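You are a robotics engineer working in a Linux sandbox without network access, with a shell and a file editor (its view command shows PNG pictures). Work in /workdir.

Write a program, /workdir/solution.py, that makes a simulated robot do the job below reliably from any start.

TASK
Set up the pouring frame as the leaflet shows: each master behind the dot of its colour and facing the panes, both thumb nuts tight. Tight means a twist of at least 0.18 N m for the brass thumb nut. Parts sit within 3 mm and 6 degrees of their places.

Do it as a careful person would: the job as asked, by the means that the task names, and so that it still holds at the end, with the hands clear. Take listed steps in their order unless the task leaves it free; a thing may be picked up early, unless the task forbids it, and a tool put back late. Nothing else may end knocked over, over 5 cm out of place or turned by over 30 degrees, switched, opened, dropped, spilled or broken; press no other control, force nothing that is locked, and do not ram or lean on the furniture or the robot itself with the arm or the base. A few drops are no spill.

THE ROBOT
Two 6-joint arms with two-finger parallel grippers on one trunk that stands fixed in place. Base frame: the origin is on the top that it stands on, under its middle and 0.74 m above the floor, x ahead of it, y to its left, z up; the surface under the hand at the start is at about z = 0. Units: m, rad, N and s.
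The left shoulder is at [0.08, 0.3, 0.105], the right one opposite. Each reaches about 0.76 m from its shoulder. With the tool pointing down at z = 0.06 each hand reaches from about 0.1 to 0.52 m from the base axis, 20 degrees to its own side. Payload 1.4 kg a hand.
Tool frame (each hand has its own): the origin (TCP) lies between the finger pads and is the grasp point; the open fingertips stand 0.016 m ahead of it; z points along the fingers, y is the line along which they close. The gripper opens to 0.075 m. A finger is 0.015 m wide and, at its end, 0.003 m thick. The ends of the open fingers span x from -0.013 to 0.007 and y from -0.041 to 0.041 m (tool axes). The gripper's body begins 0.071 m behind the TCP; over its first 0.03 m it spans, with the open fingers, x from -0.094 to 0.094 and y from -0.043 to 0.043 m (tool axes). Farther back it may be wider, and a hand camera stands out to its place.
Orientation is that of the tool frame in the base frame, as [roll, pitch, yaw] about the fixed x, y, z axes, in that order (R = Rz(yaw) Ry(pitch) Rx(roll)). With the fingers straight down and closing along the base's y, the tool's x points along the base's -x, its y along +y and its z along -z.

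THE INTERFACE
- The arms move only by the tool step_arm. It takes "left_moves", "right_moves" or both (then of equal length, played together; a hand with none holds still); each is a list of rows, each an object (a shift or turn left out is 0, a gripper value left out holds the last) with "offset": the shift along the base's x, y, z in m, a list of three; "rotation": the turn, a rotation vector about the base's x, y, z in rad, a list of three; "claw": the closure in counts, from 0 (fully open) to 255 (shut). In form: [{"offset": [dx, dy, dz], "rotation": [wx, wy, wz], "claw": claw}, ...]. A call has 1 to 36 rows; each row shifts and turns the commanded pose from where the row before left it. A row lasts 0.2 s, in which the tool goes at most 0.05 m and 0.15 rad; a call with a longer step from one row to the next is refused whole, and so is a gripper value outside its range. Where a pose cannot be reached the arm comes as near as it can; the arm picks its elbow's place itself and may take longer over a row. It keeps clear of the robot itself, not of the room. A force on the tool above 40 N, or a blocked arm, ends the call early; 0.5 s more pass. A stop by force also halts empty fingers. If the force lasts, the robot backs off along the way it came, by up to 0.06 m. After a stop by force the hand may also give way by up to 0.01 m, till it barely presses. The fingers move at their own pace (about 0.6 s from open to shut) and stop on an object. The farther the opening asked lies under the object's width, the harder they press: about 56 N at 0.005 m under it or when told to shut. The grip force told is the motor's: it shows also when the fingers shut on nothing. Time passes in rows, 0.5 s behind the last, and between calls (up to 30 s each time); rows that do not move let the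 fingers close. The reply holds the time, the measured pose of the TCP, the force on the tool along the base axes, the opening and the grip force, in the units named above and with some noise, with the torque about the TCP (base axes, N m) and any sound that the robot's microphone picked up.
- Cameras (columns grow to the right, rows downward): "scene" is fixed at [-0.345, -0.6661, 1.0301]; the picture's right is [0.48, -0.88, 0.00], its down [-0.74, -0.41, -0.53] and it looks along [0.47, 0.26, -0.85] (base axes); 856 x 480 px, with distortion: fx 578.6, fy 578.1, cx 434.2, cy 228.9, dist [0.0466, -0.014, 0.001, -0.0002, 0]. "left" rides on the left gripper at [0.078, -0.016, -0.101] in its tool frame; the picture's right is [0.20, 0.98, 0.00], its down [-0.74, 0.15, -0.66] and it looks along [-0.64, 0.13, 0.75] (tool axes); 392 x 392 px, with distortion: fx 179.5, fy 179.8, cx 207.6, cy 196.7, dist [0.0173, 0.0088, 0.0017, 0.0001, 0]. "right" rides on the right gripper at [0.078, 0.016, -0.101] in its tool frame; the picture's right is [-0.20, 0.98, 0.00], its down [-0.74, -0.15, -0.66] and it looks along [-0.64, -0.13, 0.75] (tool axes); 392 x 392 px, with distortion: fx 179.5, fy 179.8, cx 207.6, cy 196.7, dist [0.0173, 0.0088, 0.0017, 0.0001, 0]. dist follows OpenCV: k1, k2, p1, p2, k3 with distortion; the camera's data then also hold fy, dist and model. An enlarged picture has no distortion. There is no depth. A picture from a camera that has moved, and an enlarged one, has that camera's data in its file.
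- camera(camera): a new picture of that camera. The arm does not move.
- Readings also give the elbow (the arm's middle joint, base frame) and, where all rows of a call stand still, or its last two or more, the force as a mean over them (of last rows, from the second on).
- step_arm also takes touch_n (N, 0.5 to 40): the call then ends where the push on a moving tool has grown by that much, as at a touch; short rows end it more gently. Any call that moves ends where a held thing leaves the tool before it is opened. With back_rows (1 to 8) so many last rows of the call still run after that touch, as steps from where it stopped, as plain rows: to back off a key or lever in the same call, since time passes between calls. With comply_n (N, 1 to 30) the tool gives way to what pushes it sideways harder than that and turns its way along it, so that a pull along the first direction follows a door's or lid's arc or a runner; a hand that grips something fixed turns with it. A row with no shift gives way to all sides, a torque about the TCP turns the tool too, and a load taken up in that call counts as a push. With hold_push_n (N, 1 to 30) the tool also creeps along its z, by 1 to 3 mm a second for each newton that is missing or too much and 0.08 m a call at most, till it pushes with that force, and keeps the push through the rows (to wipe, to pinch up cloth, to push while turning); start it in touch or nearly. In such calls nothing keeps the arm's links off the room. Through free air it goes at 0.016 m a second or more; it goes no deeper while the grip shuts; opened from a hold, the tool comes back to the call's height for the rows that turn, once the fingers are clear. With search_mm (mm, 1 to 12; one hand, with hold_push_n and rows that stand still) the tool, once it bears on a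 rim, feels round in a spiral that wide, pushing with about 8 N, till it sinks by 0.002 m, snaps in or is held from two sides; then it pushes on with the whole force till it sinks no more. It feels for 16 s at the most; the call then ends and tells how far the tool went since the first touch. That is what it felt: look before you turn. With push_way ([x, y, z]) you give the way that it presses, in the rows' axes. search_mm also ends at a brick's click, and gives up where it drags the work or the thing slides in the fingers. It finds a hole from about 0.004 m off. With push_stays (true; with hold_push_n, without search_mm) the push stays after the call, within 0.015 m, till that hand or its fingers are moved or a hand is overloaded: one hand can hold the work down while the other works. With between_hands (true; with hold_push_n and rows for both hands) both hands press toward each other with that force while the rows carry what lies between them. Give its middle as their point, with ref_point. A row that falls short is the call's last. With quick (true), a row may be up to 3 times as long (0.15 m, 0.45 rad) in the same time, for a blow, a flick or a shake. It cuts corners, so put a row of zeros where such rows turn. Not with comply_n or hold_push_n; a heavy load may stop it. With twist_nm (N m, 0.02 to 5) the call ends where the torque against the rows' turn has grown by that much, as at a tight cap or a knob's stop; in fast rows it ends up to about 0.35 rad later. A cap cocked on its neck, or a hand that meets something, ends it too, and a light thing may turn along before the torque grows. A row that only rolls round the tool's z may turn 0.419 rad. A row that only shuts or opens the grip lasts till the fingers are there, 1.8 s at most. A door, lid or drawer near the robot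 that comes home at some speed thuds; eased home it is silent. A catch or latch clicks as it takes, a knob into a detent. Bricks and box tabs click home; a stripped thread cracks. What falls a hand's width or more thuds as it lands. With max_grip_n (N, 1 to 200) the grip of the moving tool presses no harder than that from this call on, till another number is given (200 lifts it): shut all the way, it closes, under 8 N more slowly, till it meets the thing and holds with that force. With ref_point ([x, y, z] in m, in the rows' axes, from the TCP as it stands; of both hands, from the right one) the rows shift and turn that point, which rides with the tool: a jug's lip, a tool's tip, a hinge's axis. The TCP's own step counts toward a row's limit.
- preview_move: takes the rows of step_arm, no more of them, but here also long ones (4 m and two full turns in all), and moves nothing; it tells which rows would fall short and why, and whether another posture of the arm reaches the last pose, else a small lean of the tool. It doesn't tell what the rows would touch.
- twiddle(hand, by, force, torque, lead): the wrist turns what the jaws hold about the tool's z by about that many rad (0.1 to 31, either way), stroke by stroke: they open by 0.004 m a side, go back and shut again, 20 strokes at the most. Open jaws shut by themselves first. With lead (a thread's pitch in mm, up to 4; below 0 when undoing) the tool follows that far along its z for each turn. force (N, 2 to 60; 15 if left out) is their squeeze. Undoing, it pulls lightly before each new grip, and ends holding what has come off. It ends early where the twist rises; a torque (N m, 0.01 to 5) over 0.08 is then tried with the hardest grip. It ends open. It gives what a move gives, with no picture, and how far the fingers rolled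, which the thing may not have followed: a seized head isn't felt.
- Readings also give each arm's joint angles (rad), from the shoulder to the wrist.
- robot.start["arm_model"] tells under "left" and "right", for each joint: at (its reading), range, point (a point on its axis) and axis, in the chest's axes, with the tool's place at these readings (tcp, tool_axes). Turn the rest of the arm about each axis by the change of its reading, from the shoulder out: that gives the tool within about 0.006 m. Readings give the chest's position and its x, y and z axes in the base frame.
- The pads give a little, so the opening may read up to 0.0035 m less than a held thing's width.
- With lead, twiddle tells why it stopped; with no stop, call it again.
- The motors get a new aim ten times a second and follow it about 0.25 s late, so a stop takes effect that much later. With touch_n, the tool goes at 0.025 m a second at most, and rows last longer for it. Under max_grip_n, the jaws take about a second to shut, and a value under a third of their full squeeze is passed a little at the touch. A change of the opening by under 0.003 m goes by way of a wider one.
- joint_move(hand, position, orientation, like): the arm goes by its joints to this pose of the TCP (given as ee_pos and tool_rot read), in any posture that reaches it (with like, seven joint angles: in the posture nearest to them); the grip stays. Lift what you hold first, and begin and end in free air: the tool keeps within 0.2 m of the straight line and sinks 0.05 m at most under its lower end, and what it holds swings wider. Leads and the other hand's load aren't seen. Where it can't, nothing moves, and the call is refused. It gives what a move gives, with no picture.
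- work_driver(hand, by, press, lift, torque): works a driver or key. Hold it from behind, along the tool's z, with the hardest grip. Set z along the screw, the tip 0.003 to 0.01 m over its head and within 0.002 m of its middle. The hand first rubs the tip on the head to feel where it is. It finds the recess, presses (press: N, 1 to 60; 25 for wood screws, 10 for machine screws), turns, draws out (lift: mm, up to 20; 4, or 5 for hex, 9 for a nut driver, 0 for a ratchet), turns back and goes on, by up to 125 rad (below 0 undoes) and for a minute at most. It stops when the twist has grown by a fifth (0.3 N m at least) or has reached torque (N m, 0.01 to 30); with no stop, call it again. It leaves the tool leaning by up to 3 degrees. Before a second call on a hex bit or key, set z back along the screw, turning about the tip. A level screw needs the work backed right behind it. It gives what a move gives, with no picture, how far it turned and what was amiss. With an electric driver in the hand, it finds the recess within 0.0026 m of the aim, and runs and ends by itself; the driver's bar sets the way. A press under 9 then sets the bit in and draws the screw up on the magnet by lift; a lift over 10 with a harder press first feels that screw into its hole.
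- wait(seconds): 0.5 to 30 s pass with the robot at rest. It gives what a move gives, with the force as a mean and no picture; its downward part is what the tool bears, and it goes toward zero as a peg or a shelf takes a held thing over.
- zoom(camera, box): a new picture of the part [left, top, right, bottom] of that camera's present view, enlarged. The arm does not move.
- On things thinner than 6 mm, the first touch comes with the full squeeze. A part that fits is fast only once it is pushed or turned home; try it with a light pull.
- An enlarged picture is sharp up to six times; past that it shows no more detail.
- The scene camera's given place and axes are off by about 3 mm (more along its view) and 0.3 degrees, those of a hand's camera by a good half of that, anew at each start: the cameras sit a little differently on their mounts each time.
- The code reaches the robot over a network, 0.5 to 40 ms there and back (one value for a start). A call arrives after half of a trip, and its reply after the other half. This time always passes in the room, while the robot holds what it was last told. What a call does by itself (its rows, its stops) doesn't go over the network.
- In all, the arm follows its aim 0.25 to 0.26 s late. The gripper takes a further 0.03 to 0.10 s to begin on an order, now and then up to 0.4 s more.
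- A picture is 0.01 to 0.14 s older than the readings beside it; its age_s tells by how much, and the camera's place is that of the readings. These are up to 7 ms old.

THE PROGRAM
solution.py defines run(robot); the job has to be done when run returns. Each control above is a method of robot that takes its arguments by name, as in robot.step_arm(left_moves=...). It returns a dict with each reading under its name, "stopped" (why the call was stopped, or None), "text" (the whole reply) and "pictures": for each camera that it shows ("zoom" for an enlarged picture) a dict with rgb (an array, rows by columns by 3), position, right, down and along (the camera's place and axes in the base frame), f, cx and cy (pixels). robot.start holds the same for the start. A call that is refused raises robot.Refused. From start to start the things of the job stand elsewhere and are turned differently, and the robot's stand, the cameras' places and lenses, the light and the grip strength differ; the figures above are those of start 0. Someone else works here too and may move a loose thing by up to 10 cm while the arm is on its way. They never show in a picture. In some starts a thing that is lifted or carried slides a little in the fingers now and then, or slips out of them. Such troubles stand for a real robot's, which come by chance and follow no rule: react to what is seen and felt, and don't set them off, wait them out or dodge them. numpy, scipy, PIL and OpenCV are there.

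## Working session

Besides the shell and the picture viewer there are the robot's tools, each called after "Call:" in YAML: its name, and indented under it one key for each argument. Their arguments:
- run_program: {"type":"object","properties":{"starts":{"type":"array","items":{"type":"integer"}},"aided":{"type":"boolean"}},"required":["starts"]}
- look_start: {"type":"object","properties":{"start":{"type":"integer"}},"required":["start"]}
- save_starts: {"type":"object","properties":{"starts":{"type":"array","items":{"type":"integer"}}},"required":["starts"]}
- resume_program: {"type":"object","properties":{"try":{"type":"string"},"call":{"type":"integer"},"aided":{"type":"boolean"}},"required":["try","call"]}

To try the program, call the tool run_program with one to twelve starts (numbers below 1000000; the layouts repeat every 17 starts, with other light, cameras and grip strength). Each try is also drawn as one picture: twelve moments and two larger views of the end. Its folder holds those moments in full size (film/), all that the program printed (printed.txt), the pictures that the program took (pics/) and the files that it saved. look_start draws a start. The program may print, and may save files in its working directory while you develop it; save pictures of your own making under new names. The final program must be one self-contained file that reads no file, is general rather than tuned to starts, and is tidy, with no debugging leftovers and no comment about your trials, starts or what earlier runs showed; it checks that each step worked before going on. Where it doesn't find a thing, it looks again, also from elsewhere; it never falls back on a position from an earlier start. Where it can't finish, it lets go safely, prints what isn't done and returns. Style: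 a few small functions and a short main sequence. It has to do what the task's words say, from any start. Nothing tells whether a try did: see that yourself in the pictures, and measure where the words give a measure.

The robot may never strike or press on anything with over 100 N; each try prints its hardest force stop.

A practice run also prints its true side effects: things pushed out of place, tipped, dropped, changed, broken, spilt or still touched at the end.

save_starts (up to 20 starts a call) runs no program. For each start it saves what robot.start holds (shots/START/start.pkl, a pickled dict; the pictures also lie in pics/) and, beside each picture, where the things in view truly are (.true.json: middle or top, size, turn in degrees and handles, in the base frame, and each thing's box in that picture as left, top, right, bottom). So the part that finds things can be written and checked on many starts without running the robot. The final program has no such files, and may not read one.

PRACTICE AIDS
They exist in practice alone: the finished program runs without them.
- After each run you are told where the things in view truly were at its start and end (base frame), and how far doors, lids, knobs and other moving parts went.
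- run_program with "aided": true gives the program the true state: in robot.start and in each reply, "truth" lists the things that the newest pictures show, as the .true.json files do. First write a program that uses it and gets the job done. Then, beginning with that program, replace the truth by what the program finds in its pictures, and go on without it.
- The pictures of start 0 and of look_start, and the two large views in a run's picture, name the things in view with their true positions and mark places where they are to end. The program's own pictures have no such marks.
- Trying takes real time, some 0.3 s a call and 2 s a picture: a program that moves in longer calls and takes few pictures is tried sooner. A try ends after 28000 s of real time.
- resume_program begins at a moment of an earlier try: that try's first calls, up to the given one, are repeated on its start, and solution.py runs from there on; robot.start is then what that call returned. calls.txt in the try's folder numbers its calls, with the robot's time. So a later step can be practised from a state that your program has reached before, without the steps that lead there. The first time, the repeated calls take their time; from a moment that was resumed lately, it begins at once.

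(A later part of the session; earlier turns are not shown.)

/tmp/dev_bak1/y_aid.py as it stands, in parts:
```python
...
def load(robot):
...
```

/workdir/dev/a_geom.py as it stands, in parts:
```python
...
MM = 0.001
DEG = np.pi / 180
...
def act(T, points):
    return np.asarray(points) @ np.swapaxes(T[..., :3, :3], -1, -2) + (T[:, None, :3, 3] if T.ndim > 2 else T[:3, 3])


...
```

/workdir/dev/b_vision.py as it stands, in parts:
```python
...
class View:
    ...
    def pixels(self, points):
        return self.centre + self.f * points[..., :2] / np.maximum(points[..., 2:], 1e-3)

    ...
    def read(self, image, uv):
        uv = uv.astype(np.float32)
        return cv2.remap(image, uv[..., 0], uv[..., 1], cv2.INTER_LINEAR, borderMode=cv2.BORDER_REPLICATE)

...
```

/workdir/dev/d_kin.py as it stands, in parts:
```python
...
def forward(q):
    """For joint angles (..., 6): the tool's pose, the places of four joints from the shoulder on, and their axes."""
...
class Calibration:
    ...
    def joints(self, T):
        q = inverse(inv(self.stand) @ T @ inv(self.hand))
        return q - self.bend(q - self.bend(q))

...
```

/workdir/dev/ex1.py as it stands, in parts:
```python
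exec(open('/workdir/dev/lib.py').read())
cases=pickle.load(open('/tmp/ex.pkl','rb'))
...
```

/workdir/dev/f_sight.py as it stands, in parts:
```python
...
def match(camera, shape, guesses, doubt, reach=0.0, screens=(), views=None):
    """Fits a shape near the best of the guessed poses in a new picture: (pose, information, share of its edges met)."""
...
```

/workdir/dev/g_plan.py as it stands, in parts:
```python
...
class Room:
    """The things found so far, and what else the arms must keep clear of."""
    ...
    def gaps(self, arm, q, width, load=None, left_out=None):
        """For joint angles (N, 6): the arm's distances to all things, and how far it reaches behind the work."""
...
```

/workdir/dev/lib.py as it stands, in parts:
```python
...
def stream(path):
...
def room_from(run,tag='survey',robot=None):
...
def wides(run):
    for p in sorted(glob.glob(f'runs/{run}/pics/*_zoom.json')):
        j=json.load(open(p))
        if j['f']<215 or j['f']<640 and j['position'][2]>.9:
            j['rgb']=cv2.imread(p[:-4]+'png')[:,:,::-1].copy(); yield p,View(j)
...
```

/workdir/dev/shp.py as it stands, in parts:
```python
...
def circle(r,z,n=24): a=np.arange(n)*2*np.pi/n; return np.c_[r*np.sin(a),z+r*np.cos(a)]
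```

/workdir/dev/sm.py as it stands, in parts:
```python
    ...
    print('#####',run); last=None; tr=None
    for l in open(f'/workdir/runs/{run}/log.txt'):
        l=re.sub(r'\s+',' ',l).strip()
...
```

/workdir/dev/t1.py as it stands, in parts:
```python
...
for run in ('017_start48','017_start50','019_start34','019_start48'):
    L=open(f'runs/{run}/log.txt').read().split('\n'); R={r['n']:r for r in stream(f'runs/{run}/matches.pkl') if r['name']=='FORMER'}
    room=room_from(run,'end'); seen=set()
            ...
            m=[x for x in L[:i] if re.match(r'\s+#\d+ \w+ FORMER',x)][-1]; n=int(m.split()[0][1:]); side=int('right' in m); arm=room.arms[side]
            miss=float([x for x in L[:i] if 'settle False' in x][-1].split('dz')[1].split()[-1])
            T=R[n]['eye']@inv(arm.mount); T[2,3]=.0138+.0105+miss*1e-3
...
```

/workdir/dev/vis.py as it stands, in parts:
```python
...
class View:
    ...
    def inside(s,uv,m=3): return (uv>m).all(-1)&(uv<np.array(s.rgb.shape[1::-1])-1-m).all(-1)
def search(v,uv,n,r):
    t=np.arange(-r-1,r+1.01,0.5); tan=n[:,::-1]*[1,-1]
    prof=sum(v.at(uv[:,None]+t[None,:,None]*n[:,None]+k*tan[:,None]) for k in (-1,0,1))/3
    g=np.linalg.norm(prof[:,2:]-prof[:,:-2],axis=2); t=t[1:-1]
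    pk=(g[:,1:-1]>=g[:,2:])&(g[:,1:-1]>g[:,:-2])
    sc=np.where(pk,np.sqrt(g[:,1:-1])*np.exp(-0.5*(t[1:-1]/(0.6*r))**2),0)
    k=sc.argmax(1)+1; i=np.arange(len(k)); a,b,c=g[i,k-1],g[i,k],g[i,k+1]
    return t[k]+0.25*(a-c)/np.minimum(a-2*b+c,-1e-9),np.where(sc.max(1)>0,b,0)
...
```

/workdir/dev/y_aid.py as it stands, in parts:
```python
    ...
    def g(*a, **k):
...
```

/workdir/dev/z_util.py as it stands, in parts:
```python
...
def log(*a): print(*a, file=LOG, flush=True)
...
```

```bash
cd /workdir; cat > dev/p1.py <<'EOF'
exec(open('/workdir/dev/lib.py').read())
import re,collections
out=pickle.load(open('runs/025_start16/probe.pkl','rb'))
start=pickle.load(open('/workdir/shots/16/start.pkl','rb')); room=Room(type('R',(),dict(start=start)))
rows=[]
for name,path,rep in out:
    arm=[a for a in room.arms if a.name==name][0]
    m=re.search(r"row (\d+): (.*?); short by ([0-9.]+) m and ([0-9.]+)",rep['text'])
    k=int(m[1])-1 if m else len(path)-1
    q=path[k]; g=room.gaps(arm,q[None],0.075)[0][0]*1e3
    T=forward(q)[0]
    own=g[-5:-1].reshape(2,2)[room.arms.index(arm)]
    rows.append((bool(m),g[1:7].min(),own.min(),g[-1]))
    if m: print(name[0],k,m[2][-12:],m[3],'q',q.round(2),'r %.0f z %.0f'%(np.hypot(*T[:2,3])*1e3,T[2,3]*1e3),'pole %.0f'%g[1:7].min(),'base',own.round(),'own %.0f'%g[-1])
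R=np.array(rows); ok=R[R[:,0]==0]
for c,n in ((1,'pole'),(2,'base'),(3,'own')): print(n,np.histogram(ok[:,c],[-10,-5,0,5,10,15,20,30,39])[0])
EOF
python3 dev/p1.py
```

```text
l 5 robot's body 0.014 q [-1.66 -0.18  1.67  1.22 -0.04 -0.56] r 281 z 211 pole -38 base [40. 40.] own 127
l 11 robot's body 0.003 q [ 0.42 -0.14  2.34  1.08 -0.11 -0.03] r 141 z 40 pole 39 base [-3. 40.] own -5
l 10 robot's body 0.009 q [1.4  0.09 2.22 1.44 0.01 1.61] r 134 z 49 pole 40 base [35. -3.] own 34
l 11 robot's body 0.004 q [ 0.24 -0.23  2.41  1.36  0.18 -1.57] r 129 z 60 pole 36 base [-5. 26.] own 0
l 3 robot's body 0.092 q [-1.84 -0.1   1.45  1.2   0.   -1.98] r 370 z 290 pole -147 base [40. 40.] own 207
l 11 robot's body 0.003 q [ 1.1  -0.28  2.36  1.16 -0.12  0.31] r 132 z 60 pole -2 base [7. 1.] own 5
l 11 robot's body 0.01 q [ 0.26 -0.63  2.55  1.17  0.23  1.76] r 137 z 46 pole 10 base [-1. 21.] own -5
l 11 robot's body 0.008 q [ 0.41 -0.55  2.55  1.07  0.01 -0.79] r 122 z 43 pole -3 base [-7. 15.] own 4
l 11 robot's body 0.008 q [ 1.87 -0.31  2.46  0.86  0.72  0.6 ] r 191 z 54 pole 40 base [-3.  5.] own 9
l 11 robot's body 0.015 q [ 1.35 -0.36  2.36  1.38 -0.02  0.51] r 85 z 81 pole 6 base [-6. -0.] own -6
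l 11 robot's body 0.005 q [-1.63 -0.44  2.38  1.22 -0.03  0.79] r 126 z 73 pole 2 base [12. -4.] own 13
l 11 robot's body 0.013 q [ 0.27 -0.55  2.57  1.03 -0.51  0.42] r 145 z 64 pole 14 base [-5. 18.] own 3
l 11 robot's body 0.01 q [ 2.23 -0.23  2.41  1.27  0.29 -1.23] r 142 z 65 pole 40 base [ 2. -5.] own 12
l 11 robot's body 0.021 q [ 2.24  0.21  2.44  1.39  0.48 -1.72] r 145 z 46 pole 40 base [-10.  -7.] own -2
l 5 robot's body 0.04 q [-1.52 -0.18  1.73  1.16 -0.16 -1.31] r 309 z 205 pole -48 base [40. 40.] own 181
l 11 robot's body 0.006 q [ 2.39 -0.25  2.55  0.99  0.65 -0.51] r 162 z 58 pole 40 base [14. -9.] own 28
l 11 robot's body 0.045 q [1.24 0.02 2.34 1.4  0.08 1.22] r 91 z 49 pole 40 base [-6. -4.] own -1
l 11 robot's body 0.006 q [ 1.98 -0.45  2.51  0.69  0.25  0.32] r 203 z 43 pole 40 base [-4. 18.] own 9
l 11 robot's body 0.008 q [ 2.23 -0.05  2.32  1.2   0.37  0.29] r 127 z 50 pole 40 base [-4. 10.] own -8
l 11 robot's body 0.02 q [ 1.37 -0.07  2.49  1.26  0.33 -1.65] r 138 z 35 pole 40 base [-8. -5.] own -9
l 11 robot's body 0.004 q [-0.04 -0.21  2.36  1.19 -0.02  0.42] r 116 z 52 pole 40 base [ 6. 40.] own 2
l 11 robot's body 0.005 q [ 0.37 -0.57  2.59  1.09  0.6  -0.58] r 147 z 76 pole 2 base [ 1. 23.] own 9
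l 3 robot's body 0.02 q [-1.86 -0.1   1.45  1.2   0.    1.48] r 353 z 278 pole -75 base [40. 40.] own 217
l 10 robot's body 0.032 q [ 2.29  0.14  2.28  1.34  0.15 -1.03] r 126 z 45 pole 40 base [ 17. -14.] own 26
l 11 robot's body 0.006 q [-0.96 -0.    2.5   1.34 -0.75  1.45] r 178 z 84 pole 33 base [-8. 16.] own 7
r 11 robot's body 0.025 q [-1.29  0.07  2.25  1.35 -0.11 -0.88] r 115 z 50 pole 40 base [17. -8.] own 26
r 11 robot's body 0.016 q [ 1.46 -0.28  2.36  1.27 -0.04 -1.03] r 123 z 60 pole 7 base [13. -9.] own 12
r 11 robot's body 0.004 q [ 0.25 -0.61  2.7   0.51  0.01 -0.37] r 200 z 25 pole 40 base [-6.  7.] own 25
r 11 robot's body 0.007 q [-1.9  -0.46  2.4   1.2  -0.28  0.41] r 129 z 79 pole 40 base [11. -6.] own 7
r 11 robot's body 0.004 q [ 0.77 -0.46  2.54  1.08  0.23 -0.79] r 130 z 47 pole 40 base [-6. 12.] own 3
r 11 robot's body 0.012 q [ 1.2   0.51  1.69  1.32 -0.78 -0.53] r 288 z 60 pole -7 base [40. 40.] own 97
r 3 robot's body 0.014 q [ 1.85 -0.1   1.45  1.2   0.   -1.82] r 365 z 287 pole -87 base [40. 40.] own 209
r 11 robot's body 0.006 q [-0.42 -0.57  2.4   1.34  0.05  1.22] r 114 z 82 pole -4 base [-7. 23.] own -3
r 11 robot's body 0.012 q [-1.3  -0.41  2.54  0.93  0.15  0.77] r 143 z 24 pole -0 base [-1. -9.] own 15
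r 11 robot's body 0.018 q [-2.04 -0.45  2.59  0.65 -0.87 -0.19] r 206 z 69 pole 40 base [-6. -4.] own 2
r 5 robot's body 0.034 q [ 1.73 -0.15  1.67  1.26  0.01 -1.98] r 325 z 219 pole -45 base [40. 40.] own 166
r 11 robot's body 0.008 q [ 0.01 -0.18  2.41  1.42 -0.42  1.37] r 142 z 85 pole 40 base [-1. 24.] own -5
r 11 robot's body 0.009 q [ 0.06 -0.78  2.55  1.12  0.41 -0.45] r 133 z 81 pole 40 base [-7. 25.] own 3
r 11 robot's body 0.01 q [-1.64 -0.69  2.47  1.22  0.06 -0.52] r 106 z 76 pole 32 base [-3. -6.] own 3
r 11 robot's body 0.01 q [ 1.21 -0.44  2.42  1.28 -0.06 -0.76] r 98 z 66 pole 39 base [-1. -6.] own -3
r 11 robot's body 0.005 q [-1.58 -0.48  2.4   1.18  0.03  1.19] r 145 z 70 pole 23 base [16. -8.] own 15
r 11 robot's body 0.011 q [-2.24 -0.65  2.56  1.07 -0.29  0.89] r 145 z 65 pole 40 base [ 3. -9.] own 6
r 11 robot's body 0.004 q [ 0.92 -0.18  2.38  1.15  0.01  0.98] r 135 z 38 pole 29 base [12. -4.] own 23
r 7 robot's body 0.018 q [ 1.55 -0.2   1.93  1.11 -0.    0.74] r 261 z 145 pole -40 base [40. 40.] own 117
r 11 robot's body 0.007 q [ 1.39  0.24  2.1   1.43  0.11 -0.26] r 129 z 67 pole 15 base [40. -3.] own 17
pole [ 22  23  23  22  30  42  81 108]
base [ 30  43  60  87  72  59 111 115]
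own [ 3 10 16 26 32 50 87 76]
```

```bash
cd /workdir; cat > dev/p2.py <<'EOF'
exec(open('/workdir/dev/lib.py').read())
import re
for run,ts in (('024_start5',(362,433,510)),('024_start16',(442,))):
    L=open(f'runs/{run}/calls.txt').read().split('\n')
    room=room_from(run); start=pickle.load(open('/workdir/shots/16/start.pkl','rb')); nom=Room(type('R',(),dict(start=start)))
    print(L[300][:200])
    for p in sorted(glob.glob(f'runs/{run}/pics/*.json')):
        j=json.load(open(p))
        if 'time_s' not in j: print(j.keys()); break
EOF
python3 dev/p2.py; ls runs/024_start5/pics | sed -n '200,206p'; grep -n " 3[45][0-9]\.[0-9]" runs/024_start5/calls.txt | cut -c1-120 | sed -n '1,30p'
```

```text
301 531.8 s zoom
dict_keys(['position', 'right', 'down', 'along', 'f', 'cx', 'cy', 'fy', 'dist', 'model', 'age_s'])
301 472.7 s zoom
dict_keys(['position', 'right', 'down', 'along', 'f', 'cx', 'cy', 'fy', 'dist', 'model', 'age_s'])
1052_zoom.png
1053_zoom.json
1053_zoom.png
1054_zoom.json
1054_zoom.png
1055_zoom.json
1055_zoom.png
162:162 340.7 s step_arm
163:163 341.4 s step_arm
164:164 342.1 s step_arm
165:165 342.9 s step_arm
166:166 343.6 s step_arm
167:167 344.3 s step_arm
168:168 345.0 s step_arm
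169:169 345.7 s step_arm
170:170 346.4 s step_arm
171:171 347.2 s step_arm
172:172 347.2 s zoom
173:173 347.9 s step_arm
174:174 348.7 s step_arm
175:175 349.4 s step_arm
176:176 350.1 s step_arm
177:177 350.8 s step_arm
178:178 351.5 s step_arm
179:179 352.2 s step_arm
180:180 352.9 s step_arm
181:181 353.7 s step_arm
182:182 354.4 s step_arm
183:183 355.1 s step_arm
184:184 355.8 s step_arm
185:185 356.5 s step_arm
186:186 357.2 s step_arm
187:187 357.9 s step_arm
188:188 358.7 s step_arm
189:189 359.4 s step_arm
```

```bash
cd /workdir; cat > dev/p2.py <<'EOF'
exec(open('/workdir/dev/lib.py').read())
import re
start=pickle.load(open('/workdir/shots/16/start.pkl','rb')); nom=Room(type('R',(),dict(start=start)))
for run in ('024_start5','024_start16'):
    L=open(f'runs/{run}/log.txt').read().split('\n'); want={}
    for i,l in enumerate(L):
        if 'settle False' in l and 'body' in L[i-1]:
            m=re.match(r'\s+#(\d+) (\w+)',L[i+1])
            if m: want[int(m[1])]=m[2]
    room=room_from(run)
    for r in stream(f'runs/{run}/matches.pkl'):
        if r['n'] in want:
            k=['left','right'].index(want[r['n']]); arm=room.arms[k]
            q=arm.truth.joints(r['eye']@inv(arm.mount))
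            print(run,r['n'],q.round(2),'offs',(arm.truth.offsets/DEG).round(1))
            for R in (room,nom):
                g=R.gaps(R.arms[k],q[None],.03)[0][0]*1e3; print('   pole',g[1:7].round(),'base',g[10:14].round(),'own',g[-1].round())
EOF
python3 dev/p2.py
```

```text
024_start5 93 [-0.47 -0.46  2.44  1.07  0.7   0.87] offs [-1.1  0.2  0.2 -2.4  0.4 -0.6]
   pole [40. 40. 40. 40. 40. 40.] base [ 5. 30. 40. 40.] own 9.0
   pole [40. 40. 40. 40. 40. 40.] base [-0. 25. 40. 40.] own 4.0
024_start5 105 [-0.47 -0.46  2.45  1.05  0.7   0.87] offs [-1.1  0.2  0.2 -2.4  0.4 -0.6]
   pole [40. 40. 40. 40. 40. 40.] base [ 6. 29. 40. 40.] own 9.0
   pole [40. 40. 40. 40. 40. 40.] base [ 1. 26. 40. 40.] own 4.0
024_start5 117 [-0.35 -0.52  2.38  1.2   0.82  0.96] offs [-1.1  0.2  0.2 -2.4  0.4 -0.6]
   pole [40. 40. 40. 40. 40. 40.] base [ 1. 39. 40. 40.] own 10.0
   pole [40. 40. 40. 40. 40. 40.] base [-5. 36. 40. 40.] own 5.0
024_start16 101 [ 0.38 -0.23  2.37  1.42  0.04 -0.84] offs [ 2.1 -0.5  0.4 -3.1 -0.6 -4.1]
   pole [40. 40. 40. 40. 40. 40.] base [40. 40. 11. 28.] own 12.0
   pole [40. 40. 40. 40. 40. 40.] base [40. 40.  5. 16.] own 3.0
```

```bash
cd /workdir; for r in $(grep -l "at its end" runs/*/log.txt); do echo "--- $r"; grep -E "^==|at its end|TROUBLE|settle False|put_in|confirm" $r | sed "s/.*\(joint . at its end\).*/\1/" | uniq -c | grep -B1 -A2 "its end" | cut -c1-130 | head -12; done
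```

```text
--- runs/011_start11/log.txt
      1 == copper [ 0.31 -0.13  0.  ] 0 left lean 23 w 22 t 392.4
      1 joint 4 at its end
--- runs/015_start10/log.txt
      1 == nut [ 0.3  -0.27  0.  ] 1 right lean 23 w 26 [ 0.    0.   10.45] t 292.9
      1 joint 4 at its end
      1   settle False t=570 miss [-0.26  0.01 -0.15 -0.99 -0.6  -3.12]
--- runs/016_start19/log.txt
      2 joint 4 at its end
      1 == former [0.26 0.03 0.  ] left lean 0 w 16 at [ 0.  0. 14.] t 446.1
      1   put_in frame [ 0. 25.  9.]
--- runs/016_start20/log.txt
      2 joint 4 at its end
      1 !! TROUBLE no clear way for the right arm in move t 200.8
      1 !! TROUBLE no clear way for the right arm in move t 204.3
--- runs/016_start24/log.txt
      2 joint 4 at its end
      1 == former [ 0.32 -0.39  0.  ] right lean 8 w 16 at [ 0.  0. 15.] t 253.5
      1   put_in frame [  0. -25.   9.]
--- runs/016_start27/log.txt
      2 joint 4 at its end
      1 == former [0.46 0.1  0.  ] left lean 15 w 16 at [ 0.  0. 15.] t 326.8
      1   put_in frame [ 0. 75.  9.]
--- runs/016_start30/log.txt
      2 joint 4 at its end
      1 == former [ 0.18 -0.15  0.  ] right lean 0 w 16 at [ 0.  0. 14.] t 369.1
      1   put_in frame [  0. -25.   9.]
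--- runs/016_start31/log.txt
      2 joint 4 at its end
      1 !! TROUBLE the pane board is not found in survey t 567.6
--- runs/016_start32/log.txt
      2 joint 4 at its end
      1 == former [ 0.45 -0.13  0.  ] right lean 8 w 16 at [ 0.  0. 15.] t 248.9
      1   put_in frame [  0. -25.   9.]
--- runs/016_start33/log.txt
      2 joint 4 at its end
      1 == former [0.2  0.28 0.  ] left lean 0 w 16 at [ 0.  0. 14.] t 547.6
      1   put_in frame [ 0. 25.  9.]
--- runs/017_start11/log.txt
      1 joint 4 at its end
      1 == former [ 0.18 -0.02  0.  ] left lean 0 w 16 at [ 0.  0. 14.] t 389.6
      1   put_in frame [ 0. 25.  9.]
--- runs/017_start2/log.txt
      1 joint 4 at its end
      1 == former [0.26 0.03 0.  ] left lean 0 w 16 at [ 0.  0. 14.] t 283.9
      1 !! TROUBLE the former slipped out of the fingers in set_jaws t 338.0
--- runs/017_start34/log.txt
      1 joint 4 at its end
      1 == former [ 0.05 -0.51  0.  ] right lean 0 w 16 at [ 0.  0. 14.] t 413.1
      1   put_in frame [ 0. 25.  9.]
--- runs/017_start35/log.txt
      1 joint 4 at its end
      1 == former [0.41 0.06 0.  ] left lean 47 w 16 at [-0.  0. 16.] t 394.4
      1   put_in frame [ 0. 25.  9.]
--- runs/017_start37/log.txt
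      2 joint 4 at its end
      1 == former [ 0.43 -0.42  0.  ] right lean 15 w 16 at [ 0.  0. 15.] t 333.7
      1   put_in frame [  0. -25.   9.]
--
      1   put_in frame [ 0. 25. 22.]
      1 joint 4 at its end
      1   confirm gold true-believed [ 0.66  0.44 -0.14] tilt 0 span 40/40.3 at [ 0. 25. 42.] mytilt 1.0
      1 == copper [ 0.33 -0.27  0.  ] right lean 23 w 22 at [ 0.  0. 29.] t 672.4
--
      1 == pane [ 0.45 -0.2   0.01] right lean 23 w 4 at [ -0. -68.  63.] t 1012.7
      1 joint 4 at its end
      1   put_in frame [-14.4   0.   16. ]
--- runs/017_start41/log.txt
      1 joint 4 at its end
      1 == former [ 0.32 -0.39  0.  ] right lean 8 w 16 at [ 0.  0. 15.] t 304.5
      1   put_in frame [  0. -25.   9.]
--- runs/017_start48/log.txt
      1 joint 4 at its end
      1 == former [ 0.44 -0.3   0.  ] right lean 23 w 16 at [ 0.  0. 16.] t 415.6
      1   put_in frame [  0. -25.   9.]
--- runs/017_start5/log.txt
      1 joint 4 at its end
      1 == former [ 0.33 -0.32  0.  ] right lean 0 w 16 at [ 0.  0. 14.] t 346.1
      1   put_in frame [  0. -25.   9.]
--- runs/017_start50/log.txt
      1 joint 4 at its end
      1 == former [0.2  0.28 0.  ] left lean 15 w 16 at [ 0.  0. 15.] t 496.9
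      1   put_in frame [  0. -75.   9.]
--- runs/017_start8/log.txt
      1 joint 4 at its end
      1 == former [0.23 0.13 0.  ] left lean 0 w 16 at [ 0.  0. 14.] t 470.6
      1 !! TROUBLE the former slipped out of the fingers in set_jaws t 524.8
--- runs/017_start9/log.txt
      1 joint 4 at its end
      1 == former [ 0.22 -0.07  0.  ] left lean 7 w 16 at [ 0.  0. 15.] t 242.3
      1   put_in frame [ 0. 25.  9.]
--- runs/019_start34/log.txt
      1 joint 4 at its end
      1 !! TROUBLE the colours on the frame are not clear in survey t 373.2
      1 == former [ 0.05 -0.44  0.  ] right lean 0 w 16 at [ 0.  0. 14.] t 417.0
--- runs/019_start37/log.txt
      2 joint 4 at its end
      1 == former [ 0.42 -0.41  0.  ] right lean 8 w 16 at [ 0.  0. 15.] t 328.0
      1   put_in frame [  0. -25.   9.]
--
      1   put_in frame [ 0. 25. 22.]
      1 joint 4 at its end
      1   confirm gold true-believed [-1.2  -0.98 -0.65] tilt 0 span 40/40.3 at [ 1. 26. 43.] mytilt 2.7
      1 == copper [ 0.33 -0.27  0.  ] right lean 23 w 22 at [ 0.  0. 29.] t 675.8
--- runs/019_start48/log.txt
      1 joint 4 at its end
      1 == former [ 0.05 -0.17  0.  ] right lean 15 w 16 at [ 0.  0. 15.] t 438.4
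      1   settle False t=462 miss [-0.1 -0.   0.   0.3  1.1  8.9] dz +9.2 +8.9 +8.9 +8.9 +8.9 +8.9 +8.9 +8.9 +8.9 +8.9
--- runs/019_start50/log.txt
      1 joint 4 at its end
      1 == former [0.21 0.28 0.  ] left lean 15 w 16 at [ 0.  0. 15.] t 516.6
      1   put_in frame [ 0. 75.  9.]
--- runs/019_start53/log.txt
      1 joint 4 at its end
      1 == former [0.26 0.04 0.  ] left lean 0 w 16 at [ 0.  0. 14.] t 375.6
      1   put_in frame [ 0. 25.  9.]
--- runs/021_start0/log.txt
      1 joint 4 at its end
      1 == former [ 0.05 -0.51  0.  ] right lean 0 w 16 at [ 0.  0. 13.] t 328.2
      1 !! TROUBLE the former slipped out of the fingers in set_jaws t 350.2
--
      1   put_in None [213.58 -56.44   2.61]
      1 joint 4 at its end
      1 !! TROUBLE the former is not where it was put in confirm t 1536.7
      1 == former [ 0.22 -0.06  0.01] left lean 82 w 16 at [ 0.  0. 12.] t 1577.0
--- runs/021_start1/log.txt
      1 joint 4 at its end
      1 !! TROUBLE no hand can bring the former to its place in detour t 339.6
      1 !! TROUBLE no hand can bring the former to its place in detour t 366.6
--- runs/021_start10/log.txt
      1 joint 4 at its end
      1 == former [0.46 0.1  0.  ] left lean 15 w 16 at [ 0.  0. 14.] t 294.2
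      1 !! TROUBLE the former is not where it was seen in pick t 318.8
--- runs/021_start11/log.txt
      1 joint 4 at its end
      1 == former [ 0.19 -0.03  0.  ] left lean 0 w 16 at [ 0.  0. 13.] t 296.0
      1   put_in frame [ 0. 25.  9.]
--- runs/021_start2/log.txt
      1 joint 4 at its end
      1 == former [0.26 0.04 0.  ] left lean 0 w 16 at [ 0.  0. 13.] t 286.6
      1   put_in frame [ 0. 25.  9.]
--- runs/021_start3/log.txt
      2 joint 4 at its end
      1 == former [ 0.43 -0.42  0.  ] right lean 8 w 16 at [ 0.  0. 14.] t 263.0
      1 !! TROUBLE the former slipped out of the fingers in set_jaws t 296.0
--
      1 == former [ 0.51 -0.21  0.01] right lean 82 w 16 at [ 1.  0. 12.] t 528.5
      6 joint 4 at its end
      1   settle False t=566 miss [ 0.2 -0.1 -0.2 -2.2 -1.2 -3.5] dz +8.6 +3.6 +2.8 +2.7 -2.7 -2.7 -2.5 -2.4 -3.1 -3.5
     10 joint 4 at its end
      1   settle False t=573 miss [ 0.4 -0.5 -0.2 -3.3 -1.3 -4.6] dz -4.3 -4.3 -6.6 -6.3 -5.4 -5.8 -5.0 -5.1 -5.2 -4.6
      1 joint 4 at its end
      1   put_in None [211.72 -24.18   2.61]
      1   confirm former true-believed [ 1.35  0.02 -1.12] tilt 90 span 16/19.7 at [-122.  -92.    9.] mytilt 53.7
--- runs/021_start4/log.txt
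      1 joint 4 at its end
      1 == former [0.17 0.09 0.  ] left lean 0 w 16 at [ 0.  0. 13.] t 263.5
      1   put_in frame [ 0. 25.  9.]
--
      1 == copper [ 0.33 -0.14  0.01] left lean 30 w 22 at [ 0.  0. 30.] t 909.3
      1 joint 4 at its end
      1 !! TROUBLE the copper slipped out of the fingers in set_jaws t 935.7
      1 == copper [0.34 0.14 0.04] left lean 105 w 4 at [ 4.  0. 10.] t 1143.6
--- runs/021_start5/log.txt
      1 joint 4 at its end
      1 == former [ 0.33 -0.32  0.  ] right lean 7 w 16 at [ 0.  0. 14.] t 232.6
      1   put_in frame [  0. -25.   9.]
--- runs/021_start6/log.txt
      1 joint 4 at its end
      1 == former [0.39 0.07 0.  ] left lean 0 w 16 at [ 0.  0. 13.] t 244.7
      1 !! TROUBLE the former slipped out of the fingers in set_jaws t 279.9
--- runs/021_start7/log.txt
      1 joint 4 at its end
      1 == former [ 0.32 -0.39  0.  ] right lean 7 w 16 at [ 0.  0. 14.] t 252.5
      1   put_in frame [  0. -25.   9.]
--- runs/021_start8/log.txt
      1 joint 4 at its end
      1 == former [0.23 0.13 0.  ] left lean 0 w 16 at [ 0.  0. 13.] t 341.5
      1   put_in frame [ 0. 25.  9.]
--- runs/021_start9/log.txt
      1 joint 4 at its end
      1 == former [ 0.22 -0.07  0.  ] left lean 7 w 16 at [ 0.  0. 14.] t 206.5
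      1   put_in frame [ 0. 25.  9.]
--- runs/022_start1/log.txt
      1 joint 4 at its end
      1 == former [0.41 0.06 0.  ] left lean 52 w 16 at [-0. -0. 21.] t 337.0
      1 !! TROUBLE the former is not where it was seen in pick t 365.7
--- runs/022_start10/log.txt
      1 joint 4 at its end
      1 == former [0.46 0.1  0.  ] left lean 15 w 16 at [ 0.  0. 14.] t 310.2
      1 !! TROUBLE the former slipped out of the fingers in set_jaws t 349.7
--- runs/022_start11/log.txt
      1 joint 4 at its end
      1 == former [ 0.19 -0.03  0.  ] left lean 0 w 16 at [ 0.  0. 13.] t 391.4
      1   put_in frame [ 0. 25.  9.]
--- runs/022_start4/log.txt
      1 joint 4 at its end
      1 == former [0.17 0.09 0.  ] left lean 0 w 16 at [ 0.  0. 13.] t 279.0
      1   put_in frame [ 0. 25.  9.]
--- runs/022_start6/log.txt
      1 joint 4 at its end
      1 == former [ 0.2  -0.06  0.  ] left lean 0 w 16 at [ 0.  0. 13.] t 266.2
      1 !! TROUBLE the former slipped out of the fingers in set_jaws t 310.5
--- runs/022_start60/log.txt
      1 joint 4 at its end
      1 == former [ 0.22 -0.07  0.  ] left lean 7 w 16 at [ 0.  0. 14.] t 227.6
      1   put_in frame [ 0. 25.  9.]
--- runs/022_start63/log.txt
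      1 joint 4 at its end
      1 == former [0.26 0.11 0.  ] left lean 0 w 16 at [ 0.  0. 13.] t 294.4
      1   put_in frame [ 0. 25.  9.]
--- runs/022_start65/log.txt
      1 joint 4 at its end
      1 == former [ 0.44 -0.31  0.  ] right lean 30 w 16 at [ 0.  0. 15.] t 373.2
      1   put_in frame [ 0. 25.  9.]
--- runs/022_start66/log.txt
      1 joint 4 at its end
      1 == former [ 0.46 -0.12  0.  ] right lean 8 w 16 at [ 0.  0. 14.] t 310.3
      1   put_in frame [  0. -25.   9.]
--- runs/022_start68/log.txt
      1 joint 4 at its end
      1 == former [ 0.05 -0.51  0.  ] right lean 0 w 16 at [ 0.  0. 13.] t 343.2
      1   put_in frame [  0. -25.   9.]
--- runs/022_start7/log.txt
      1 joint 4 at its end
      1 == former [ 0.32 -0.39  0.  ] right lean 7 w 16 at [ 0.  0. 14.] t 284.4
      1 !! TROUBLE the former is not where it was seen in pick t 300.9
--- runs/022_start71/log.txt
      2 joint 4 at its end
      1 !! TROUBLE no clear way for the right arm in move t 112.3
--- runs/023_start1/log.txt
      1 joint 4 at its end
      1 == former [0.41 0.06 0.  ] left lean 52 w 16 at [ 2.  0. 17.] t 427.1
      1 !! TROUBLE the former slipped out of the fingers in set_jaws t 475.5
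--- runs/023_start10/log.txt
      1 joint 4 at its end
      1 == former [0.46 0.1  0.  ] left lean 15 w 16 at [ 0.  0. 14.] t 314.9
      1 !! TROUBLE the former slipped out of the fingers in set_jaws t 355.8
--- runs/023_start11/log.txt
      1 joint 4 at its end
      1 == former [ 0.19 -0.03  0.  ] left lean 0 w 16 at [ 0.  0. 13.] t 382.8
      1   put_in frame [ 0. 25.  9.]
--- runs/023_start4/log.txt
      1 joint 4 at its end
      1 == former [0.17 0.09 0.  ] left lean 0 w 16 at [ 0.  0. 13.] t 285.0
      1   put_in frame [ 0. 25.  9.]
--- runs/023_start6/log.txt
      1 joint 4 at its end
      1 == former [ 0.21 -0.06  0.  ] left lean 0 w 16 at [ 0.  0. 13.] t 256.1
      1 !! TROUBLE the former slipped out of the fingers in set_jaws t 303.0
--- runs/023_start60/log.txt
      1 joint 4 at its end
      1 == former [ 0.22 -0.07  0.  ] left lean 7 w 16 at [ 0.  0. 14.] t 223.3
      1   put_in frame [ 0. 25.  9.]
--- runs/023_start63/log.txt
      1 joint 4 at its end
      1 == former [0.26 0.11 0.  ] left lean 0 w 16 at [ 0.  0. 13.] t 301.4
      1   put_in frame [ 0. 25.  9.]
--- runs/023_start65/log.txt
      1 joint 4 at its end
      1 == former [ 0.44 -0.31  0.  ] right lean 30 w 16 at [ 0.  0. 15.] t 390.2
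      1   put_in frame [ 0. 25.  9.]
--- runs/023_start66/log.txt
      1 joint 4 at its end
      1 == former [ 0.45 -0.12  0.  ] right lean 8 w 16 at [ 0.  0. 14.] t 297.0
      1   put_in frame [  0. -25.   9.]
--- runs/023_start68/log.txt
      1 joint 4 at its end
      1 == former [ 0.05 -0.51  0.  ] right lean 0 w 16 at [ 0.  0. 13.] t 295.0
      1   put_in frame [ 0. 25.  9.]
--- runs/023_start7/log.txt
      1 joint 4 at its end
      1 == former [ 0.32 -0.39  0.  ] right lean 7 w 16 at [ 0.  0. 14.] t 293.0
      1 !! TROUBLE the former slipped out of the fingers in set_jaws t 329.3
--- runs/023_start71/log.txt
      2 joint 4 at its end
      1 == former [ 0.34 -0.4   0.  ] right lean 15 w 16 at [ 0.  0. 14.] t 390.9
      1   put_in frame [  0. -25.   9.]
--
      1   put_in frame [ 0. 25. 22.]
      1 joint 4 at its end
      1 !! TROUBLE the frame is not where it was seen in put_in t 686.9
      1   put_in master board [24.2 66.   5. ]
--- runs/024_start0/log.txt
      1 joint 4 at its end
      1 == divider [ 0.28 -0.07  0.  ] right lean 8 w 6 at [ 0.  0. 67.] t 274.4
      1 !! TROUBLE the divider slipped out of the fingers in set_jaws t 306.1
--- runs/024_start11/log.txt
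      1 joint 4 at its end
      1 == former [ 0.19 -0.02  0.  ] left lean 0 w 16 at [ 0.  0. 13.] t 234.7
      1   put_in frame [ 0. 25.  9.]
--- runs/024_start12/log.txt
      1 joint 4 at its end
      1 == divider [0.26 0.18 0.  ] left lean 8 w 6 at [ 0.  0. 67.] t 227.7
      1 !! TROUBLE the divider slipped out of the fingers in set_jaws t 264.2
--- runs/024_start14/log.txt
      1 joint 4 at its end
      1 == plate [0.47 0.2  0.  ] left lean 15 w 44 at [0. 0. 8.] t 295.6
      1 !! TROUBLE the plate slipped out of the fingers in set_jaws t 330.5
--- runs/024_start15/log.txt
      1 joint 4 at its end
      1 == plate [ 0.16 -0.    0.  ] left lean 23 w 44 at [0. 0. 8.] t 188.9
      1   put_in frame [ 0.  0. 86.]
--- runs/024_start16/log.txt
      1 joint 4 at its end
      1 == former [0.2  0.28 0.  ] left lean 15 w 16 at [ 0.  0. 14.] t 247.8
      1   put_in frame [ 0. 75.  9.]
--- runs/024_start3/log.txt
      2 joint 4 at its end
      1 == divider [0.31 0.29 0.  ] left lean 15 w 6 at [ 0.  0. 68.] t 242.9
      1 !! TROUBLE the divider slipped out of the fingers in set_jaws t 270.3
--- runs/024_start4/log.txt
      1 joint 4 at its end
      1 == former [0.17 0.09 0.  ] left lean 0 w 16 at [ 0.  0. 13.] t 230.9
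      1 !! TROUBLE the former is not where it was seen in pick t 251.6
--- runs/024_start5/log.txt
      1 joint 4 at its end
      1 == former [ 0.33 -0.32  0.  ] right lean 7 w 16 at [ 0.  0. 14.] t 217.4
      1   put_in frame [  0. -25.   9.]
--
      1 !! TROUBLE the fingers missed the former in pick t 373.3
      1 joint 4 at its end
      1 == former [0.15 0.14 0.01] left lean 52 w 16 at [ 5.  0. 13.] t 404.8
      1   settle False t=418 miss [-0.2  0.1  0.1  0.3  0.8 37.4] dz +37.9 +37.5 +37.5 +37.5 +37.5 +37.5 +37.4 +37.4 +37.4 +37.4
--
      1 !! TROUBLE the fingers missed the former in pick t 444.0
      1 joint 4 at its end
      1 == former [0.15 0.14 0.01] left lean 45 w 16 at [ 6.  0. 14.] t 482.2
--- runs/024_start8/log.txt
      1 joint 4 at its end
      1 == former [0.23 0.13 0.  ] left lean 7 w 16 at [ 0.  0. 14.] t 296.1
      1 !! TROUBLE the former slipped out of the fingers in set_jaws t 339.8
--- runs/024_start9/log.txt
      1 joint 4 at its end
      1 == former [ 0.22 -0.07  0.  ] left lean 7 w 16 at [ 0.  0. 14.] t 174.4
      1   put_in frame [ 0. 25.  9.]
```

```bash
cd /workdir; grep -E "^==|TROUBLE|TRUTH|found|examine [a-z]+ met|DROP" runs/024_start8/log.txt | cut -c1-140 | tail -42
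```

```text
  TRUTH brass sprue former [0.173, 0.037, 0.008] 90 171.0
  TRUTH brass sprue former [0.29, 0.215, 0.024] 90 122.0
  TRUTH brass sprue former [0.173, 0.037, 0.008] 90 171.0
  TRUTH brass sprue former [0.29, 0.215, 0.024] 90 122.0
  TRUTH brass sprue former [0.173, 0.037, 0.008] 90 171.0
  TRUTH brass sprue former [0.29, 0.215, 0.024] 90 122.0
  TRUTH brass sprue former [0.173, 0.037, 0.008] 90 171.0
  TRUTH brass sprue former [0.29, 0.215, 0.024] 90 122.0
  TRUTH brass sprue former [0.173, 0.037, 0.008] 90 171.0
  TRUTH brass sprue former [0.29, 0.215, 0.024] 90 122.0
  TRUTH brass sprue former [0.173, 0.037, 0.008] 90 171.0
  TRUTH brass sprue former [0.29, 0.215, 0.024] 90 122.0
  TRUTH brass sprue former [0.174, 0.036, 0.008] 90 171.0
  TRUTH brass sprue former [0.29, 0.215, 0.024] 90 122.0
== former [0.23 0.04 0.  ] left lean 15 w 16 at [ 0.  0. 14.] t 667.8
== former [0.39 0.07 0.  ] left lean 15 w 16 at [ 0.  0. 14.] t 726.9
!! TROUBLE the former is not where it was seen in pick t 738.6
  examine former met 1 former true-believed [-1.12  0.06  0.69] tilt 90 span 20/15.9 at [-32.  37.  23.] mytilt 90
  found former 1.00 (array([277., 213.,  24.]), 90)
== former [0.29 0.22 0.02] left lean 60 w 16 at [ 1.  0. 16.] t 817.2
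  TRUTH brass sprue former [0.291, 0.213, 0.024] 90 122.0
!! TROUBLE there is no room for the hand at the former in fit_next t 842.3
  TRUTH brass sprue former [0.292, 0.217, 0.024] 90 122.0
  found former 0.80 (array([277., 212.,  24.]), 90)
== former [0.29 0.22 0.02] left lean 38 w 16 at [ 1.  0. 16.] t 853.8
  TRUTH brass sprue former [0.292, 0.216, 0.024] 90 122.0
== plate [0.43 0.17 0.  ] left lean 8 w 44 at [0. 0. 7.] t 916.7
== nut [ 0.27 -0.28  0.  ] right lean 23 w 26 at [ 0.  0. 10.] t 958.3
!! DEV DROP nut [ 321. -300.   85.] t 991.3
!! TROUBLE the nut slipped out of the fingers in set_jaws t 993.2
  found nut 0.98 (array([ 229., -191.,    8.]), 0)
== nut [ 0.21 -0.19  0.  ] right lean 15 w 26 at [ 0.  0. 10.] t 1049.3
!! DEV DROP nut [264. -88. 188.] t 1069.7
!! TROUBLE the nut slipped out of the fingers in set_jaws t 1071.6
  found nut 0.94 (array([227., -38.,   8.]), 0)
  found nut 0.98 (array([ 229., -191.,    8.]), 0)
== nut [ 0.23 -0.04  0.  ] left lean 15 w 26 at [ 0.  0. 10.] t 1095.6
== nut [ 0.23 -0.19  0.  ] right lean 15 w 26 at [ 0.  0. 10.] t 1130.3
!! TROUBLE the nut is not where it was seen in pick t 1147.1
  found nut 0.00 None
!! TROUBLE a nut is not found in fit_next t 1235.6
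!! GAVE UP nut a nut is not found
```

```bash
cd /workdir; grep -n "TRUTH brass thumb" runs/024_start8/log.txt | tail -2; awk '/nut is not where it was seen/{f=1} f' runs/024_start8/log.txt | grep "NUT" | awk '{$1=$1};1' | sort -k5 -r | head -5 | cut -c1-100;  awk '/nut is not where it was seen/{f=1} f' runs/024_start8/log.txt | wc -l; cat > dev/w1.py <<'EOF'
exec(open('/workdir/dev/lib.py').read())
W=[(p,v) for p,v in wides(sys.argv[1]) if v.T[2,3]>.9]
W.sort(key=lambda w:int(w[0].split('/')[-1].split('_')[0])); print([w[0][-14:] for w in W])
cv2.imwrite('dev/v/a.jpg',cv2.resize(W[-1][1].rgb[:,:,::-1],None,fx=1.5,fy=1.5))
EOF
python3 dev/w1.py 024_start8
```

```text
#301 scene NUT met 0.82 tilt 47 at [340. 168. 13.]
#337 scene NUT met 0.82 tilt 47 at [338. 168. 13.]
#433 scene NUT met 0.79 tilt 54 at [263. -23. 7.]
#436 scene NUT met 0.69 tilt 56 at [261. -26. 9.]
#316 scene NUT met 0.68 tilt 144 at [351. 215. 18.]
204
[]Traceback (most recent call last):
  File "/workdir/dev/w1.py", line 4, in <module>
    cv2.imwrite('dev/v/a.jpg',cv2.resize(W[-1][1].rgb[:,:,::-1],None,fx=1.5,fy=1.5))
                                         ~^^^^
IndexError: list index out of range
```

View /workdir/dev/v/a.jpg

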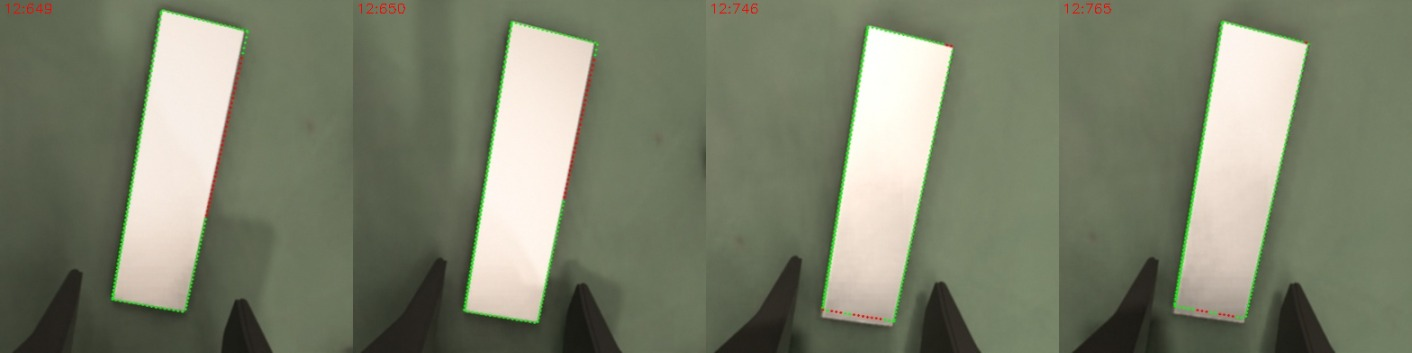

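```bash
cd /workdir; ls runs/024_start8/film | tail -3; grep -E "found nut" runs/024_start8/log.txt | head -3; python3 -c "
import cv2,glob
f=sorted(glob.glob('runs/024_start8/film/*.png'))
im=cv2.imread('runs/024_start8/film.png'); print(im.shape); h=im.shape[0]
cv2.imwrite('dev/v/a.jpg',im[int(h*.58):])"
```

```text
09_980s.png
10_1087s.png
11_1265s.png
  found nut 0.92 (array([ 209., -193.,    8.]), 0)
  found nut 0.89 (array([ 269., -282.,    8.]), 0)
  found nut 0.98 (array([ 229., -191.,    8.]), 0)
(1000, 1280, 3)
```

View /workdir/dev/v/a.jpg

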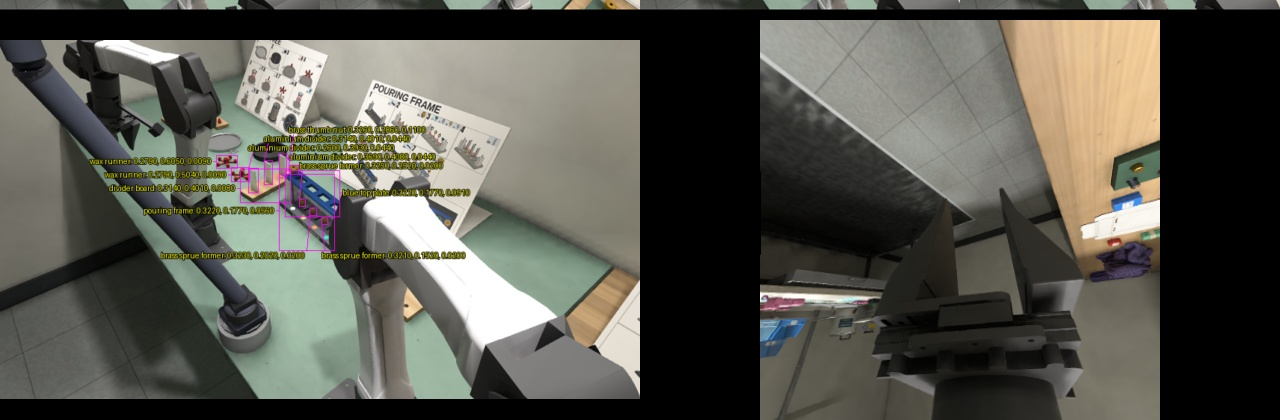

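```bash
cd /workdir; cat > dev/w1.py <<'EOF'
exec(open('/workdir/dev/lib.py').read())
W=list(wides(sys.argv[1])); p=np.array([float(a) for a in sys.argv[2:4]]+[0])*MM
W.sort(key=lambda w:int(w[0].split('/')[-1].split('_')[0])); ims=[]
for n,v in W[::-1]:
    uv=v.pixels(act(inv(v.T),p))
    if v.inside(uv) and min(uv.min(),v.rgb.shape[0]-uv.max())>40 and len(ims)<4:
        im=v.rgb[:,:,::-1].copy(); cv2.circle(im,tuple(uv.astype(int)),25,(0,0,255),1); ims.append(cv2.resize(im,(480,480))); print(n[-14:],len(W))
cv2.imwrite('dev/v/a.jpg',np.hstack(ims))
EOF
python3 dev/w1.py 024_start8 321 -300
```

```text
/740_zoom.json 49
/717_zoom.json 49
/709_zoom.json 49
/659_zoom.json 49
```

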